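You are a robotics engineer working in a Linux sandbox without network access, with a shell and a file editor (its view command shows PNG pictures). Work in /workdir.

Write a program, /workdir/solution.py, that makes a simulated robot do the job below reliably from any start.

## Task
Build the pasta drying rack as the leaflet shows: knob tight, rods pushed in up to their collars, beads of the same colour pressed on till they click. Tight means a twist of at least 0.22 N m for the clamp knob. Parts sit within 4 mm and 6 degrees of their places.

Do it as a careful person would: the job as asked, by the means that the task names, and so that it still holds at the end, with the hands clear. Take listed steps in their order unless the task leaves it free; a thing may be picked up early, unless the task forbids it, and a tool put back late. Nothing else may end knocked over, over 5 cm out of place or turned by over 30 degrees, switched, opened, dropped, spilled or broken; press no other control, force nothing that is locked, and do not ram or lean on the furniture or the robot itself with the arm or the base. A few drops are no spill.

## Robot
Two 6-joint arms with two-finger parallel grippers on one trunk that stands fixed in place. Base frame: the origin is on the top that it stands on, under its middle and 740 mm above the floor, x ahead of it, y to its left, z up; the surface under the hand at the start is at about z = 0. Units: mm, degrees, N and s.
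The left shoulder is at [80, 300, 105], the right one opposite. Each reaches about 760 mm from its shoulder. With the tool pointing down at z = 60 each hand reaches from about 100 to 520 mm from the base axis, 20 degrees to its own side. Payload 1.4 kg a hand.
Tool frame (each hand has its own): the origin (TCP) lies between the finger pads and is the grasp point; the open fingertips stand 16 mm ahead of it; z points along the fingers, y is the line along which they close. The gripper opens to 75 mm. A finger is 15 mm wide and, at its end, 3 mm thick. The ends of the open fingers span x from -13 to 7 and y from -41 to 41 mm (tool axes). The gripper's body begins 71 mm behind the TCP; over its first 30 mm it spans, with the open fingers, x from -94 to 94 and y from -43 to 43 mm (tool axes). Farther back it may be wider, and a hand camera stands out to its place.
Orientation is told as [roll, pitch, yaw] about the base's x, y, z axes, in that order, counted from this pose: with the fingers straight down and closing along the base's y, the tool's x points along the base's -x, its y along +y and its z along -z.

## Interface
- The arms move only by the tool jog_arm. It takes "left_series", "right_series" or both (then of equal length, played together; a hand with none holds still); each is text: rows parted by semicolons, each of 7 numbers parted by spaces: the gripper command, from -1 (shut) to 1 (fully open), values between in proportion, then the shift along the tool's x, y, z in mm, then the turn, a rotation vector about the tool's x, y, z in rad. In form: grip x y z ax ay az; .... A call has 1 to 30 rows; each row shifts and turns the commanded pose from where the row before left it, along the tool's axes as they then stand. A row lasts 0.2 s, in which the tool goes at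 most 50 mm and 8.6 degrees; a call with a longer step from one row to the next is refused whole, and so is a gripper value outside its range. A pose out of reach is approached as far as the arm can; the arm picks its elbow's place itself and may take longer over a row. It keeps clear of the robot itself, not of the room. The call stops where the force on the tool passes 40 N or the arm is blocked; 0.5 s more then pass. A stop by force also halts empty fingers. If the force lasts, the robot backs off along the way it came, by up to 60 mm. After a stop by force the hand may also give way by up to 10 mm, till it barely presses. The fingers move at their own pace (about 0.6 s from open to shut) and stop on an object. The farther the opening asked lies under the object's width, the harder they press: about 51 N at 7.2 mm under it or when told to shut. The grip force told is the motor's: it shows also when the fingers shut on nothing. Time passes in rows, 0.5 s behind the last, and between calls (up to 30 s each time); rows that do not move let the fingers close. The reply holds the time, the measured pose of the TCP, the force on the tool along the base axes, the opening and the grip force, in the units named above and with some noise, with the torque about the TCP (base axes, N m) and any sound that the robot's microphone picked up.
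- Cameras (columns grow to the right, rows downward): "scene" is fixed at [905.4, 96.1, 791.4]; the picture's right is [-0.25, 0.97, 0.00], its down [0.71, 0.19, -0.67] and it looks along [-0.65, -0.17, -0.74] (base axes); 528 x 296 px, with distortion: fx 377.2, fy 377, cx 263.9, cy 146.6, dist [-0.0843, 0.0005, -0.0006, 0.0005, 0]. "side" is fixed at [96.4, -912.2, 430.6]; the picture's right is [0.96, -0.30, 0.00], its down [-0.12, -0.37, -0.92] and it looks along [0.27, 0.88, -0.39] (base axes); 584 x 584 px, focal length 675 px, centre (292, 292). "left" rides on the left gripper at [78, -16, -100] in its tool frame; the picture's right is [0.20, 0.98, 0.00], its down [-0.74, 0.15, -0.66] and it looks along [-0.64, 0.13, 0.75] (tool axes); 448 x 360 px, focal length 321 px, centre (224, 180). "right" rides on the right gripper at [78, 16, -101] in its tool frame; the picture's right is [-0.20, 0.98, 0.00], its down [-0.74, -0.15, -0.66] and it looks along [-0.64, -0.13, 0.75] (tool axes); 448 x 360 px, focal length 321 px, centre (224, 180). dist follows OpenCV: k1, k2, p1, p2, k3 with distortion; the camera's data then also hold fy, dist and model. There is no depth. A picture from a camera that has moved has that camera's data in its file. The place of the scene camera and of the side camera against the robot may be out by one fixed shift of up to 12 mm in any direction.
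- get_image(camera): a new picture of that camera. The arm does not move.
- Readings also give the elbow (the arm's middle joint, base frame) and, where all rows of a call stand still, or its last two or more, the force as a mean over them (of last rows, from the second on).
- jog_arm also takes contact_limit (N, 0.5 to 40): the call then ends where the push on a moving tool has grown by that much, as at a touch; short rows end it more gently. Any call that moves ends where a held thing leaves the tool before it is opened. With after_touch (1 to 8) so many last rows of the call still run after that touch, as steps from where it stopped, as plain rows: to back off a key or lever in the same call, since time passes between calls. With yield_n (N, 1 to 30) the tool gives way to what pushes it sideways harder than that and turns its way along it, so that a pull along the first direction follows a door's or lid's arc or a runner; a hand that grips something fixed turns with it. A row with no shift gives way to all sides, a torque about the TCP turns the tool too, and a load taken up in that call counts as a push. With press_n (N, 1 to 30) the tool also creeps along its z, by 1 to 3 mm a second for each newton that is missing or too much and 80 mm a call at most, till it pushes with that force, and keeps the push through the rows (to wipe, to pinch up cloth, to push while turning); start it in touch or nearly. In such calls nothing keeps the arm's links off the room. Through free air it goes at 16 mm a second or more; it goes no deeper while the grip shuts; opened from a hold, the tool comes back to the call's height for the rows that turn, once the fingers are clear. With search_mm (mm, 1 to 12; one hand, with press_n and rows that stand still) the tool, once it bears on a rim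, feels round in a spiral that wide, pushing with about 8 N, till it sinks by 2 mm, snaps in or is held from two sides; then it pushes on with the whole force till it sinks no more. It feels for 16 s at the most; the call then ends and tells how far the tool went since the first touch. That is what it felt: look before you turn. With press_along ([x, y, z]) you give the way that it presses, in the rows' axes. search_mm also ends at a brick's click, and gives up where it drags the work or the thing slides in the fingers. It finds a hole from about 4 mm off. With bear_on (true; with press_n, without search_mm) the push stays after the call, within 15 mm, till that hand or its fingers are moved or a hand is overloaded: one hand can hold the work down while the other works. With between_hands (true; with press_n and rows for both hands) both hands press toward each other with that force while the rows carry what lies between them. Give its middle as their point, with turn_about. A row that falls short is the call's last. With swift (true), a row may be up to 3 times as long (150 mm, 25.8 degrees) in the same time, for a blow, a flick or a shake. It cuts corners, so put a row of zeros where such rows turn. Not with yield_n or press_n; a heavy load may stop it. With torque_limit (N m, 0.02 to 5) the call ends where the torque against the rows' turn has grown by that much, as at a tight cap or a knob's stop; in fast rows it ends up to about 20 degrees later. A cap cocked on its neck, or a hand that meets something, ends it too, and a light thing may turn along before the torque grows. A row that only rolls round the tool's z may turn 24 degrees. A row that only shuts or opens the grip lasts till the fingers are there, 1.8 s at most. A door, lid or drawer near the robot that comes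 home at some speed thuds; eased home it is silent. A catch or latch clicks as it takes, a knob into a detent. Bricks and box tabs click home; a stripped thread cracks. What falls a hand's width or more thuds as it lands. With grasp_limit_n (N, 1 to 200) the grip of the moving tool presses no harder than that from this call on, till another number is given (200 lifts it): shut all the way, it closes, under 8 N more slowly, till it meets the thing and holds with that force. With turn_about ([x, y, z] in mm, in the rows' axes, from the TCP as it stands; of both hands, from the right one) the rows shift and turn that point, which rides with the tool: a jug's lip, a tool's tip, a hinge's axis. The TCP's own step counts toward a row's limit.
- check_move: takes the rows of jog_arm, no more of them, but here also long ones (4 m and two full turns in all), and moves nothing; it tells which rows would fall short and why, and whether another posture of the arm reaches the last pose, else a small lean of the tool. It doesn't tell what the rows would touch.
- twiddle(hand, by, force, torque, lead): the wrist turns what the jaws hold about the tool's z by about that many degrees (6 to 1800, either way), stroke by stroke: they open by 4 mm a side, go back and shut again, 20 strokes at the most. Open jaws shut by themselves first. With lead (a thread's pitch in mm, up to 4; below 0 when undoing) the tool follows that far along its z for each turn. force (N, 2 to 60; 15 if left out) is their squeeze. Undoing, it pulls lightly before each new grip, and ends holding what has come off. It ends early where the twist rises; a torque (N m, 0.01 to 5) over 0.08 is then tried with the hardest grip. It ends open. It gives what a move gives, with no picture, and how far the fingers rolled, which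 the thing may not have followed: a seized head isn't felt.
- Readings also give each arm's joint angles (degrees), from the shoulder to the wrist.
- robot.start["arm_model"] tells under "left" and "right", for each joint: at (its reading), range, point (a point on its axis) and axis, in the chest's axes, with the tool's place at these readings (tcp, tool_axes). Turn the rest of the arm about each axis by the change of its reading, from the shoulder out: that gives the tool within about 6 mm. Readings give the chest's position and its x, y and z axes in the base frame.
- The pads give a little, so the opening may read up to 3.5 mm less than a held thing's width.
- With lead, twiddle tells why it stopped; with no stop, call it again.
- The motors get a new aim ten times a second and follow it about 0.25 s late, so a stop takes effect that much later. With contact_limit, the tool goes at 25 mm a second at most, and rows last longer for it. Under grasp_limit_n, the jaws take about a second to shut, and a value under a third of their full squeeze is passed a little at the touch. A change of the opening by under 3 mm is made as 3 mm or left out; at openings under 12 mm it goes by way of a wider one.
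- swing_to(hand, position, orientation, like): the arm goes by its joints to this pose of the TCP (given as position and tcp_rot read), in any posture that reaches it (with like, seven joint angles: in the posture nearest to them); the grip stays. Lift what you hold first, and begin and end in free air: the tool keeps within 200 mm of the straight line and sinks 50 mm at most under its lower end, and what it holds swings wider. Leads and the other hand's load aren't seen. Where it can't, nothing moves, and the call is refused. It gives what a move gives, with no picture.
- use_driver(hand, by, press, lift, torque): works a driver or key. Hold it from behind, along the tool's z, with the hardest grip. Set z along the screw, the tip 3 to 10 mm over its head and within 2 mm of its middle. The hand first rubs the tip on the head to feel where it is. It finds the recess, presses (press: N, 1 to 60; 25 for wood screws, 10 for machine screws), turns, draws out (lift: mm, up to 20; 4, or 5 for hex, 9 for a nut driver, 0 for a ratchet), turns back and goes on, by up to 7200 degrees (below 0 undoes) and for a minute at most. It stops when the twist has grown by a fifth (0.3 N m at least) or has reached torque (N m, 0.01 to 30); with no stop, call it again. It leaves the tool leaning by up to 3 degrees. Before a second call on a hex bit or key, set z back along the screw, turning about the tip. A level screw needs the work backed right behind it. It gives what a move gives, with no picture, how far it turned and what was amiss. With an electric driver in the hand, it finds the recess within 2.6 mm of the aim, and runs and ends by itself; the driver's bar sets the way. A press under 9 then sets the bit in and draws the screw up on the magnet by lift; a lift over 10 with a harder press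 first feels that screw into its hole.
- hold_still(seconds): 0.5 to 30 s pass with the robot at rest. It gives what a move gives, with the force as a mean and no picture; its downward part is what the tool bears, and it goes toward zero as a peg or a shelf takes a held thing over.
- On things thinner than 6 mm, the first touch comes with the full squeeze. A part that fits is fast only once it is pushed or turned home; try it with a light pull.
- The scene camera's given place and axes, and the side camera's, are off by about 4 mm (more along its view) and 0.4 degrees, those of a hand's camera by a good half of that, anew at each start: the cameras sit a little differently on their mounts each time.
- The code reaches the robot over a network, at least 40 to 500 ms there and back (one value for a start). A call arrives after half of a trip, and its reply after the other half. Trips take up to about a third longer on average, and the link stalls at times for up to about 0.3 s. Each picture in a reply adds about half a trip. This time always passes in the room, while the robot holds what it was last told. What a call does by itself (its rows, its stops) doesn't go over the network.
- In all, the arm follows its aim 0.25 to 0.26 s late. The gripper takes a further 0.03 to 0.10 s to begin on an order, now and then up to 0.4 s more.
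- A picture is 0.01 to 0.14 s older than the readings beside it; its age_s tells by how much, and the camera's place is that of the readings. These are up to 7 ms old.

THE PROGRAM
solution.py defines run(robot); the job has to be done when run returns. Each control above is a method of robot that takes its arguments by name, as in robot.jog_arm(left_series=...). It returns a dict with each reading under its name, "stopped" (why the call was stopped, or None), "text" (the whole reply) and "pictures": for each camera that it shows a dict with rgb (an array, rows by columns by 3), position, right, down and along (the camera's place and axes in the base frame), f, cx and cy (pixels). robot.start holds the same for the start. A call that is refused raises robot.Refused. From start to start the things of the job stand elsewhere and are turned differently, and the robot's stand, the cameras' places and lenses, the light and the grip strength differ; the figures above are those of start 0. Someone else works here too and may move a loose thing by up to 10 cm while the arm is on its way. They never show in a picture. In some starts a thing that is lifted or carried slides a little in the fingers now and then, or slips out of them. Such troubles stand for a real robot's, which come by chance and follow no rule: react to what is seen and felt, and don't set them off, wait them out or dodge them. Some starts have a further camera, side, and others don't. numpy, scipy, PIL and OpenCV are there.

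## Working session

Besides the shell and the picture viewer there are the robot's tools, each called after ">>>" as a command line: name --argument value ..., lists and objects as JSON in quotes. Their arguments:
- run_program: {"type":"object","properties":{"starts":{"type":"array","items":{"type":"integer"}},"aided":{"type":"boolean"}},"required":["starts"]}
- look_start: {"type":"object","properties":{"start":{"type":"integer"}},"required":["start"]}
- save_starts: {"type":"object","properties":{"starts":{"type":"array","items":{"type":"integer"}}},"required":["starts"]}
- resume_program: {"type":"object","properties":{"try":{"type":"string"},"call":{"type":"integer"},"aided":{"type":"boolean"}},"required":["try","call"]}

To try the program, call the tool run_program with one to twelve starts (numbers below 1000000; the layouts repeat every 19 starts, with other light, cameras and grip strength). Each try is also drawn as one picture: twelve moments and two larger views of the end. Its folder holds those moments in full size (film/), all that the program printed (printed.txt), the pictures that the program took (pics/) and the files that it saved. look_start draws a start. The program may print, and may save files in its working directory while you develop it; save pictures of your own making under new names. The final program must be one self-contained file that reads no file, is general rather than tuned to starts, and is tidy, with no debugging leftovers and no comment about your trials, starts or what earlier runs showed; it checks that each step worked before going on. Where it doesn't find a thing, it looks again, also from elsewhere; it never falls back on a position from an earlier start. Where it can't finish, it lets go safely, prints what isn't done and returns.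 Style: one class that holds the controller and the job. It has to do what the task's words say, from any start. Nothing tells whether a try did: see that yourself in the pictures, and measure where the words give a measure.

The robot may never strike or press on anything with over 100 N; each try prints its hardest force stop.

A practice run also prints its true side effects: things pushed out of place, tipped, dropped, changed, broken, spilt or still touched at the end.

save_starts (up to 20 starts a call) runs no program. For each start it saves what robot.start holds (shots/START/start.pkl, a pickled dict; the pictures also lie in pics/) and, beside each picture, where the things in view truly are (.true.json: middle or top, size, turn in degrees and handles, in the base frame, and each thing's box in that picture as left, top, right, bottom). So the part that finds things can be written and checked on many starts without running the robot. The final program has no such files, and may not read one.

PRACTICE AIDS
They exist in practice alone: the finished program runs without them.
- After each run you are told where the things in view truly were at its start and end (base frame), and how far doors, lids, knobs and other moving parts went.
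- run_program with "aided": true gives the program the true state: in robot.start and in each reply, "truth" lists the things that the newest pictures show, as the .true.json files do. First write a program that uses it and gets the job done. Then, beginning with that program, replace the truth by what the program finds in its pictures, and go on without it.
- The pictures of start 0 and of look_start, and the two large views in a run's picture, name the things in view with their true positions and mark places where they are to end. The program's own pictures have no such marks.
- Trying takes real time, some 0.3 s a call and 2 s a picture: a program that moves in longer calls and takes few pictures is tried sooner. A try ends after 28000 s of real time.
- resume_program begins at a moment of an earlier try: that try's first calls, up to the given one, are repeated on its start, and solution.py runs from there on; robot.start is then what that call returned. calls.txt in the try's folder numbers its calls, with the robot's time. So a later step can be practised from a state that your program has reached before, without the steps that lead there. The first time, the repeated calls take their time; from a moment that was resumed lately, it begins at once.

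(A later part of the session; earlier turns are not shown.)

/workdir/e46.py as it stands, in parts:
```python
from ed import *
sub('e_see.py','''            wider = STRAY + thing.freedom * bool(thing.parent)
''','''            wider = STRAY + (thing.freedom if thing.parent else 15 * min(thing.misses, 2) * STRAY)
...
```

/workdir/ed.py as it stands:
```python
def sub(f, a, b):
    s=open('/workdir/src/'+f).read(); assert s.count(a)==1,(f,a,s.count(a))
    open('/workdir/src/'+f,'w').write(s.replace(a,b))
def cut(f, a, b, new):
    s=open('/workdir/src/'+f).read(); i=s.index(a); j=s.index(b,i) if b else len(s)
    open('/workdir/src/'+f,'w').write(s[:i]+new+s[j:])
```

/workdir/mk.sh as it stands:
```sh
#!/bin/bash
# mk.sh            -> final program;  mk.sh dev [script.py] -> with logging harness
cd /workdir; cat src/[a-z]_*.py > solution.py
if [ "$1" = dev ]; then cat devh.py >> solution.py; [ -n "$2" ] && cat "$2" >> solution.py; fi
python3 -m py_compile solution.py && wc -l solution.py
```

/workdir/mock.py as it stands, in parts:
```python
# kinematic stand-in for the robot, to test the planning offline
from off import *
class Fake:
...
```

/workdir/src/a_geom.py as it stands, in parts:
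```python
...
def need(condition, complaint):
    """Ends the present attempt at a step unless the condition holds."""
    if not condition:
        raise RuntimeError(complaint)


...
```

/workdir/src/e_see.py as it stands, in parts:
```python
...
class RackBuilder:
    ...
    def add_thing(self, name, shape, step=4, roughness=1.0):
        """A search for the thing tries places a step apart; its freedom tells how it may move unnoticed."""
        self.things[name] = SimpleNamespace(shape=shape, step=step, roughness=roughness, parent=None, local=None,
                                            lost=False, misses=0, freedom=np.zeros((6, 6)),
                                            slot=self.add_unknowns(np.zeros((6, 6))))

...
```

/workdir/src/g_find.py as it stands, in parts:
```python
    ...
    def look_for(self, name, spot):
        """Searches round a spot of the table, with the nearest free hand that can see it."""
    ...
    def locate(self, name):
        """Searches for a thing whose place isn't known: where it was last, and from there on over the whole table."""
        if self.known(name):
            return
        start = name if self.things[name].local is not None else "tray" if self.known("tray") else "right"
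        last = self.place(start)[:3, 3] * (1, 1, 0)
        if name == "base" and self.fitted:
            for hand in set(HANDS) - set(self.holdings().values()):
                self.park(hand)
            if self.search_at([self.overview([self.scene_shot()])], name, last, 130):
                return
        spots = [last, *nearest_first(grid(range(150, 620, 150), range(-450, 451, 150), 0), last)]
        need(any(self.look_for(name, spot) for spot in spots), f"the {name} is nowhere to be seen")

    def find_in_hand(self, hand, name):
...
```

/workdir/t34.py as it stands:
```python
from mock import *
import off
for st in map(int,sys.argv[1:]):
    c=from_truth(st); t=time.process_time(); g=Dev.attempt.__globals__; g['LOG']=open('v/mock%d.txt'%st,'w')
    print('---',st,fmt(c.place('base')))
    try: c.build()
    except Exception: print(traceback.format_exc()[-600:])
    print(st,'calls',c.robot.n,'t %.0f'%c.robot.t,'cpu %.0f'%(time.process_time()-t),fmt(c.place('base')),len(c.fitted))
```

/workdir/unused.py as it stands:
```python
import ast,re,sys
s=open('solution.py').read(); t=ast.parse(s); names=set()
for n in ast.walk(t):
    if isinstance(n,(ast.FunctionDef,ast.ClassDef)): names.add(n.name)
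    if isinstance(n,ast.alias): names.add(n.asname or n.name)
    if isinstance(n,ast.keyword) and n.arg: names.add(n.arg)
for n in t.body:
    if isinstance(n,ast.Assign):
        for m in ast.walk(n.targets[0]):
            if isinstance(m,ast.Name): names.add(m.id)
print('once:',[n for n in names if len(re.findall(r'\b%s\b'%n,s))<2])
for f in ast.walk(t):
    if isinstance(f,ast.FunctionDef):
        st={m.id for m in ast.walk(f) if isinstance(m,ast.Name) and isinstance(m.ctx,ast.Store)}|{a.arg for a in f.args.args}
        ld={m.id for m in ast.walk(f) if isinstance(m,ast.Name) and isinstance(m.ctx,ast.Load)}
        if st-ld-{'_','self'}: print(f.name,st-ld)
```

```bash
cd /workdir; cat v/t34a.txt; grep -n -E "find beam|TRUTH.*beam|LAY|LAID|FAIL|beam  |^#.* [lr] " runs/048_start7/log.txt | sed -n '/no hand can move/,$p' | head -60 | cut -c1-190
```

```text
--- 8 [304. -96.   0.] y2.0 t0.0
8 calls 390 t 724 cpu 30 [304.2 -95.8  -0. ] y1.8 t0.0 12
--- 9 [246. -32.   0.] y-173.0 t0.0
9 calls 411 t 764 cpu 37 [273.1 -10.6   0. ] y-3.8 t0.0 12
--- 4 [232. -33.   0.] y4.0 t0.0
4 calls 375 t 691 cpu 26 [233.1 -33.   -0. ] y4.0 t0.0 12
--- 16 [222. -88.   0.] y4.0 t0.0
16 calls 380 t 701 cpu 39 [293.  -71.2  -0. ] y-10.5 t0.0 12
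--- 0 [394. -35.   0.] y91.0 t0.0
0 calls 402 t 757 cpu 51 [369.8 -70.1   0. ] y3.8 t0.0 12
--- 3 [222.   3.   0.] y-1.0 t0.0
Trouble: no hand can move the green bead
Trouble: no hand can move the green bead
Trouble: no hand can move the red bead
Trouble: no hand can move the red bead
3 calls 410 t 750 cpu 59 [249.5  11.1   0. ] y3.7 t0.0 12
--- 14 [ 371. -100.    0.] y-6.0 t0.0
Trouble: there is no way to lay the green rod down
14 calls 429 t 778 cpu 131 [ 370.5 -100.     0. ] y-6.1 t0.0 12
--- 13 [305. -79.   0.] y0.0 t0.0
13 calls 375 t 689 cpu 27 [305.2 -79.    0. ] y-0.1 t0.0 12
209:!!! FAIL no hand can move the beam
211:      TRUTH base [363  -7  15] y-97 t0 e[0 1 2] | post [363  -7  99] y-97 t0 e[ 0  1 -1] | beam [407  85  15] y86 t90 e[-1  1  0]
212:#95 t277 l 17r  d[0.6 0.1 0.2] at[332.7 133.9 153.2] dq[-0.2  0.4 -0.5  0.4 -0.2 -0.1] F[-2.2  1.1 -1.4] M[0.0, -0.05, 0.05] g53.4 
213:#95 t277 r 1r  d[ 0.  -0.4  0.2] at[ 247.6 -332.8  207.4] dq[ 0.  -0.  -0.1 -0.   0.2  0.2] F[0.4 0.2 0.7] M[0.0, 0.03, 0.01] g75.0 
214:#96 t279 l 1r  d[-0.   0.  -0.1] at[332.7 133.9 153.1] dq[-0.2  0.4 -0.5  0.4 -0.2 -0.1] F[-0.9  0.1 -1.2] M[-0.01, -0.04, 0.02] g53.4 
215:#97 t281 l 8r  d[   7.2 -135.4   16.9] at[339.9  -1.6 170. ] dq[ 0.   0.8 -1.   0.1  0.1 -0.1] F[-4.3  4.6 -3.1] M[0.04, 0.04, 0.06] g53.4 
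219:#99 t284 l 7r  d[ 17.1  -4.4 -27.4] at[356.2  -6.9 142.3] dq[-0.4  0.1  0.7 -0.7 -0.5 -0.3] F[-1.3  0.   1. ] M[-0.02, -0.02, 0.01] g53.4 
223:#101 t286 l 5r  d[  8.8   1.3 -18.1] at[364.6  -5.9 124.3] dq[-0.1  0.3  0.4 -0.4 -0.  -0. ] F[ 0.1 -1.   1.5] M[0.06, 0.0, 0.03] g53.4 
224:#102 t288 l 1r  d[-0.8  0.  -0.8] at[363.8  -5.8 123.6] dq[ 0.2 -0.   0.2 -0.2  0.5  0.1] F[ 2.  -2.   1.1] M[0.03, 0.0, -0.05] g53.4 
225:#103 t289 l 1r  d[-0.1 -0.2 -1.5] at[363.7  -6.  122. ] dq[-0.   0.  -0.3  0.2  0.   0. ] F[-1.   0.8 -0.4] M[-0.02, -0.04, 0.01] g25.5 
226:#104 t292 l 7r  d[ -3.5 -30.    0.6] at[360.2 -36.  122.6] dq[ 1.2  0.4 -1.1 -6.9 -4.6  2.4] F[3.3 1.8 1.9] M[0.48, 0.1, -0.01] g25.5 
227:#105 t294 l 6r  d[ 0.8  0.8 -0.3] at[361.  -35.3 122.3] dq[ 0.6  0.9 -1.  -1.5 -1.1  0.8] F[ 2.5 -2.3  3. ] M[0.01, 0.03, 0.04] g25.5 
228:#106 t295 l 1r  d[0.3 1.1 0.1] at[361.3 -34.2 122.3] dq[ 0.2  0.4 -0.3  0.   0.1 -0.1] F[ 3.6 -4.   3. ] M[-0.17, 0.03, 0.05] g25.5 
229:#107 t296 l 1r  d[-0.1 -0.2 -1.3] at[361.2 -34.4 121.1] dq[ 0.2  0.5 -0.7  0.4  0.2 -0.1] F[ 1.1 -1.   1. ] M[0.02, 0.01, 0.0] g53.4 
230:#108 t298 l 7r  d[-20.3   1.5  42.2] at[340.9 -32.9 163.2] dq[ 0.   0.6 -0.8  0.2  0.2  0.1] F[-1.6  3.7 -2.3] M[-0.05, -0.01, -0.04] g53.4 
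234:#110 t301 l 7r  d[-16.8 119.2  -9.3] at[324.   86.2 153.9] dq[-0.3  0.8 -0.2  0.2 -0.  -0.5] F[ 0.9 -0.9  2.1] M[0.05, 0.01, 0.06] g53.4 
236:    beam         True m0.97 n163 d[ 0.1 -0.6 -0. ] [ 0.3  0.  -0. ] -> [406.8  86.2  14.6] y-3.6 t90.2
237:   find beam True 56.4s [(0.93, [407, 86, 15], 176, 90), (0.93, [407, 86, 15], 176, 90), (0.93, [407, 86, 15], 176, 90), (0.93, [407, 86, 15], 176, 90)]
238:#112 t334 l 6r  d[-25.  -37.   -8.7] at[299.1  49.1 145.4] dq[-0.1 -0.1 -0.  -0.   0.2  0.1] F[ 0.5 -1.1  0.9] M[0.03, 0.06, -0.06] g53.4 
240:    beam         True m0.88 n272 d[ 0.6  0.5 -0.7] [-0.2 -3.6  0.2] -> [406.2  85.6  15.5] y176.4 t89.8
241:    beam         True m0.97 n163 d[-0.2 -0.8  0.4] [-0.  -0.1 -0.1] -> [406.3  85.8  15.1] y176.4 t89.8
242:   find beam True 9.3s [(0.91, [407, 86, 15], 180, 90), (0.91, [407, 86, 15], 174, 90), (0.91, [406, 86, 15], 176, 90), (0.91, [406, 86, 15], 176, 90)]
243:   LAY ANEW beam
244:#114 t359 l 11r  d[-77.7 247.5  52.2] at[246.4 333.4 206.2] dq[-0.4  0.  -0.2  0.4 -0.1 -0.4] F[-0.7 -1.3 -0.5] M[0.02, -0.06, 0.04] g53.4 
245:#115 t360 r 1r  d[-0.   0.2 -0. ] at[ 247.4 -333.2  207.8] dq[ 0.1  0.1 -0.1 -0.   0.2  0.2] F[-0.9 -1.2  0. ] M[0.0, 0.0, 0.01] g46.0 
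246:#116 t365 r 16r  d[ 122.9  420.9 -129.7] at[370.3  87.7  78.1] dq[ 0.   0.7 -0.3  0.4  0.   0.3] F[ 0.7 -0.1  0.5] M[-0.04, 0.08, 0.04] g46.0 
249:    beam         True m0.85 n116 d[-0.8  2.1 -0.5] [0.1 0.1 0.9] -> [405.8  85.5  16.2] y176.4 t89.9
250:#118 t367 r 6r  d[ 17.5  -2.4 -22.5] at[385.4  86.1  47.8] dq[-0.2  0.7 -0.6  0.3 -0.2 -0.1] F[-0.1  0.3  1.5] M[-0.02, 0.04, 0.0] g46.0 
252:    beam         True m0.79 n111 d[-0.5  0.2 -0. ] [0.  0.  0.3] -> [405.7  85.7  16.2] y176.4 t89.9
253:#120 t370 r 5r  d[ 12.8  -0.6 -10.9] at[396.9  86.4  36.4] dq[-0.3  0.5  0.  -0.5 -0.4 -0.2] F[-3.7 -4.6  0.2] M[-0.01, 0.02, -0.03] g46.0 
254:#121 t371 r 2r  d[-0.5 -1.6 -4.5] at[396.4  84.8  31.9] dq[-0.3  0.4 -0.2 -0.  -0.5 -0.1] F[-1.3 -2.4 -0.4] M[0.01, 0.01, 0.01] g46.0 
255:#122 t372 r 1r  d[0.3 0.9 1. ] at[396.7  85.7  32.9] dq[-0.2  0.6 -0.6  0.3 -0.4  0. ] F[-1.6 -2.9 -0.5] M[0.0, -0.07, -0.02] g46.0 
256:#123 t374 r 1r  d[1.3 1.5 1.1] at[397.9  87.2  34.1] dq[-0.1  0.4 -0.1  0.2 -0.2  0.1] F[-2.  -1.6  0.3] M[0.03, -0.06, 0.01] g25.5 
257:#124 t376 r 6r  d[-0.9 -3.4 21.3] at[397.   83.8  55.3] dq[ 0.  -0.4 -1.2  0.3  0.   0.2] F[-4.5 -6.  -4. ] M[0.04, -0.07, -0.02] g25.5 
259:    beam         True m0.66 n87 d[ 2.3  1.  -0.3] [-0.2 -0.4  1.2] -> [402.7  83.8  38.1] y175.9 t90.4
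260:#126 t380 l 14r  d[-213.   157.8   -0.5] at[ 32.6 492.3 206. ] dq[ 0.1 -0.1 -0.2  0.   0.1  0.4] F[ 1.2 -0.4 -1.2] M[0.01, 0.03, 0.07] g53.4 
261:#128 t384 r 3r  d[ 0.2 -0.5 -1. ] at[374.1 123.1 114.4] dq[ 0.1  0.  -0.1  0.1 -0.1 -0. ] F[-0.3 -0.1 -0.7] M[-0.01, 0.03, 0.01] g0.0 
262:#129 t385 r 1r  d[-0.2 -0.2  0.4] at[373.9 122.9 114.8] dq[ 0.1 -0.1  0.1 -0.2 -0.1  0. ] F[-0.3 -2.  -1. ] M[-0.02, -0.02, -0.04] g46.0 
263:!!! FAIL the beam slipped out of the fingers
265:      TRUTH base [361 -31  15] y-96 t0 e[0 0 2] | post [361 -31  99] y-96 t0 e[ 0  0 -1] | beam [391  86  13] y90 t180 e[-13  41  84]
266:#130 t386 l 1r  d[-0.2 -0.1 -0. ] at[ 32.3 492.2 206. ] dq[ 0.   0.1 -0.3  0.2  0.   0.1] F[0.6 1.3 0.2] M[0.03, -0.01, -0.02] g53.4 
267:#130 t386 r 1r  d[-0.1 -0.8 -1.4] at[373.8 122.1 113.4] dq[-0.1  0.6 -0.8  0.3  0.  -0. ] F[-1.9 -2.1 -1.6] M[0.03, -0.02, 0.02] g46.0 
268:#131 t390 r 15r  d[-127.  -455.8   93.8] at[ 246.8 -333.8  207.2] dq[-0.1  0.   0.   0.1 -0.4  0.1] F[4.  0.8 2.8] M[-0.02, -0.06, -0.03] g46.0 
269:#132 t396 l 22r  d[ 262.2 -298.6  -24.2] at[294.5 193.6 181.8] dq[-0.1  0.5 -0.8  0.3  0.1 -0.1] F[-1.3  1.7 -1. ] M[-0.02, 0.01, 0.02] g53.4 
271:    beam         True m0.48 n269 d[-1.5  3.3 -5.8] [-5.4  0.  -0.2] -> [389.5  90.4  17. ] y0.3 t85.3
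272:   find beam True 53.6s [(0.46, [390, 90, 15], 0, 90), (0.46, [390, 90, 15], 0, 90), (0.46, [390, 90, 15], 0, 90), (0.46, [390, 90, 15], 0, 90)]
273:#134 t428 l 7r  d[-18.6 -86.1 -31.9] at[276.  107.2 149.9] dq[-0.3 -0.2  0.4 -0.3  0.5  0.2] F[0.8 0.6 0.9] M[-0.02, 0.05, -0.05] g53.4 
275:   find beam False 8.5s [(0.42, [389, 84, 15], 0, 90), (0.42, [389, 84, 15], 0, 90), (0.41, [389, 88, 15], 0, 90), (0.41, [389, 88, 15], 0, 90)]
276:#136 t439 l 6r  d[104.1  79.6   0.2] at[379.6 186.6 150.2] dq[-0.6  0.2 -0.2  0.1  0.1 -0.4] F[-4.5  0.8 -1.7] M[0.03, -0.01, 0.02] g53.4 
278:   find beam False 51.3s [(0.44, [384, 89, 23], 0, 65), (0.44, [384, 88, 23], 0, 65), (0.44, [384, 88, 23], 0, 65), (0.43, [384, 84, 23], 0, 65)]
279:#138 t472 l 6r  d[-137.9   16.7    0. ] at[241.8 203.1 150.6] dq[ 0.  -0.1  0.3  0.   0.3 -0. ] F[1.3 0.1 1.9] M[0.01, -0.01, 0.03] g53.4 
281:   find beam False 52.6s [(0.4, [388, 87, 23], -2, 65), (0.4, [388, 87, 23], -2, 65), (0.39, [390, 90, 23], 2, 65), (0.39, [390, 90, 23], 0, 65)]
282:!!! FAIL the beam is nowhere to be seen
284:      TRUTH beam [391  86  13] y90 t180 e[-2  4  4]
285:#140 t503 l 1r  d[-0.7 -0.6 -0.3] at[240.  202.  149.2] dq[-0.3 -0.   0.1 -0.   0.2 -0.2] F[1.3 0.9 1.2] M[0.0, 0.0, -0.03] g53.4 
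286:#140 t503 r 1r  d[-0.2 -0.2 -0.1] at[ 245.8 -334.5  206.4] dq[-0.1  0.2 -0.2  0.2 -0.4  0. ] F[-0.3  0.4 -0.7] M[-0.01, -0.01, -0.02] g46.0 
287:!!! FAIL the beam is nowhere to be seen
289:      TRUTH beam [391  86  13] y90 t180 e[-2  4  4]
290:#141 t504 l 1r  d[-1.  -0.8  0.1] at[239.  201.2 149.3] dq[-0.3 -0.   0.2 -0.1  0.2 -0. ] F[ 1.7 -1.2  1.3] M[0.01, 0.0, -0.01] g53.4 
291:#141 t504 r 1r  d[ 0.  -0.3  0. ] at[ 245.8 -334.8  206.4] dq[-0.1  0.1 -0.1  0.2 -0.4  0.1] F[0.2 1.  1. ] M[-0.04, 0.01, -0.03] g46.0 
```

```bash
cd /workdir && python3 - <<'EOF'
from ed import *
sub('e_see.py','''lost=False, misses=0, freedom=np.zeros((6, 6)),''','''lost=False, misses=0, vain_searches=0, freedom=np.zeros((6, 6)),''')
sub('g_find.py','''        """Searches for a thing whose place isn't known: where it was last, and from there on over the whole table."""
''','''        """Searches for a thing whose place isn't known: where it was last, and from there on over the whole table.

        After two searches of the whole table in vain, only the nearest spots are looked at again."""
''')
sub('g_find.py','''        need(any(self.look_for(name, spot) for spot in spots), f"the {name} is nowhere to be seen")
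''','''        found = any(self.look_for(name, spot) for spot in spots[:None if self.things[name].vain_searches < 2 else 3])
        self.things[name].vain_searches += not found
        need(found, f"the {name} is nowhere to be seen")
''')
EOF
sed 's#/workdir/src/#/workdir/src_bak41/#' off.py > off41.py; sed 's/from off import/from off41 import/' mock.py > mock41.py; sed 's/from mock import/from mock41 import/; /import off/d; s/v\/mock%d/v\/old%d/' t34.py > t34old.py
(timeout 200 python3 t34old.py 14 > v/o14.txt & timeout 200 python3 t34old.py 3; wait; cat v/o14.txt); grep -n -E "LAY|LAID|FAIL" v/mock14.txt v/old14.txt
```

```text
--- 3 [222.   3.   0.] y-1.0 t0.0
Trouble: no hand can move the green bead
Trouble: no hand can move the green bead
Trouble: no hand can move the red bead
Trouble: no hand can move the red bead
3 calls 410 t 750 cpu 53 [249.5  11.1   0. ] y3.7 t0.0 12
--- 14 [ 371. -100.    0.] y-6.0 t0.0
Trouble: there is no way to lay the green rod down
14 calls 429 t 778 cpu 153 [ 370.5 -100.     0. ] y-6.1 t0.0 12
v/mock14.txt:45:   LAY ANEW disc
v/mock14.txt:59:   LAID disc [210. 195.   0.] y0.0 t0.0 cpu 3
v/mock14.txt:218:   LAY ANEW blue rod
v/mock14.txt:232:   LAID blue rod [ 350.  -225.     8.6] y-90.0 t1.3 cpu 3
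v/mock14.txt:263:   LAY ANEW green rod
v/mock14.txt:271:!!! FAIL there is no way to lay the green rod down
v/mock14.txt:276:   LAY ANEW green rod
v/mock14.txt:283:   LAID green rod [175.  -50.    8.6] y0.0 t1.3 cpu 39
v/mock14.txt:343:   LAY ANEW red rod
v/mock14.txt:357:   LAID red rod [ 210.  -225.     8.6] y0.0 t1.3 cpu 7
v/old14.txt:45:   LAY ANEW disc
v/old14.txt:59:   LAID disc [210. 195.   0.] y0.0 t0.0 cpu 3
v/old14.txt:218:   LAY ANEW blue rod
v/old14.txt:232:   LAID blue rod [ 350.  -225.     8.6] y-90.0 t1.3 cpu 3
v/old14.txt:263:   LAY ANEW green rod
v/old14.txt:271:!!! FAIL there is no way to lay the green rod down
v/old14.txt:276:   LAY ANEW green rod
v/old14.txt:283:   LAID green rod [175.  -50.    8.6] y0.0 t1.3 cpu 55
v/old14.txt:343:   LAY ANEW red rod
v/old14.txt:357:   LAID red rod [ 210.  -225.     8.6] y0.0 t1.3 cpu 6
```

```bash
cd /workdir && ./mk.sh && cp -r src src_bak49 && cp solution.py final49.py && awk 'length>120' solution.py; grep -n -i -E "open\(|pickle|truth|debug|import |print\(" solution.py; sed -n 1,30p solution.py; grep -c "^class " solution.py; python3 unused.py; python3 -m pyflakes solution.py 2>/dev/null | head
```

```text
2377 solution.py
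2:import re
3:from functools import lru_cache
4:from itertools import compress, groupby, islice, product
5:from types import SimpleNamespace
7:import cv2
8:import numpy as np
9:from scipy.linalg import block_diag
10:from scipy.sparse.csgraph import dijkstra
11:from scipy.spatial import ConvexHull
12:from scipy.spatial.transform import Rotation
2358:                print("Trouble:", error)
2370:            print("Not done:", ", ".join(step[0] for step in steps))
"""Builds the pasta drying rack: post, beam, disc, knob, four rods and four beads."""
import re
from functools import lru_cache
from itertools import compress, groupby, islice, product
from types import SimpleNamespace

import cv2
import numpy as np
from scipy.linalg import block_diag
from scipy.sparse.csgraph import dijkstra
from scipy.spatial import ConvexHull
from scipy.spatial.transform import Rotation

X, Y, Z = np.eye(3)
TOOL_DOWN = np.diag([-1.0, 1.0, -1.0])
PAINTS = ("any", "tray", "wood", "brown", "dark", "paper", "red", "yellow", "green", "blue")


def need(condition, complaint):
    """Ends the present attempt at a step unless the condition holds."""
    if not condition:
        raise RuntimeError(complaint)


# ---------------------------------------------------------------- poses (4 x 4, mm)

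def unit(v):
    v = np.asarray(v, float)
    return v / np.maximum(np.linalg.norm(v, axis=-1, keepdims=True), 1e-12)

1
once: ['endpoint', 'borderMode', 'maxsize', 'indexing', 'indices', 'torque_limit', 'return_index', 'return_predecessors', 'run', '__init__']
```

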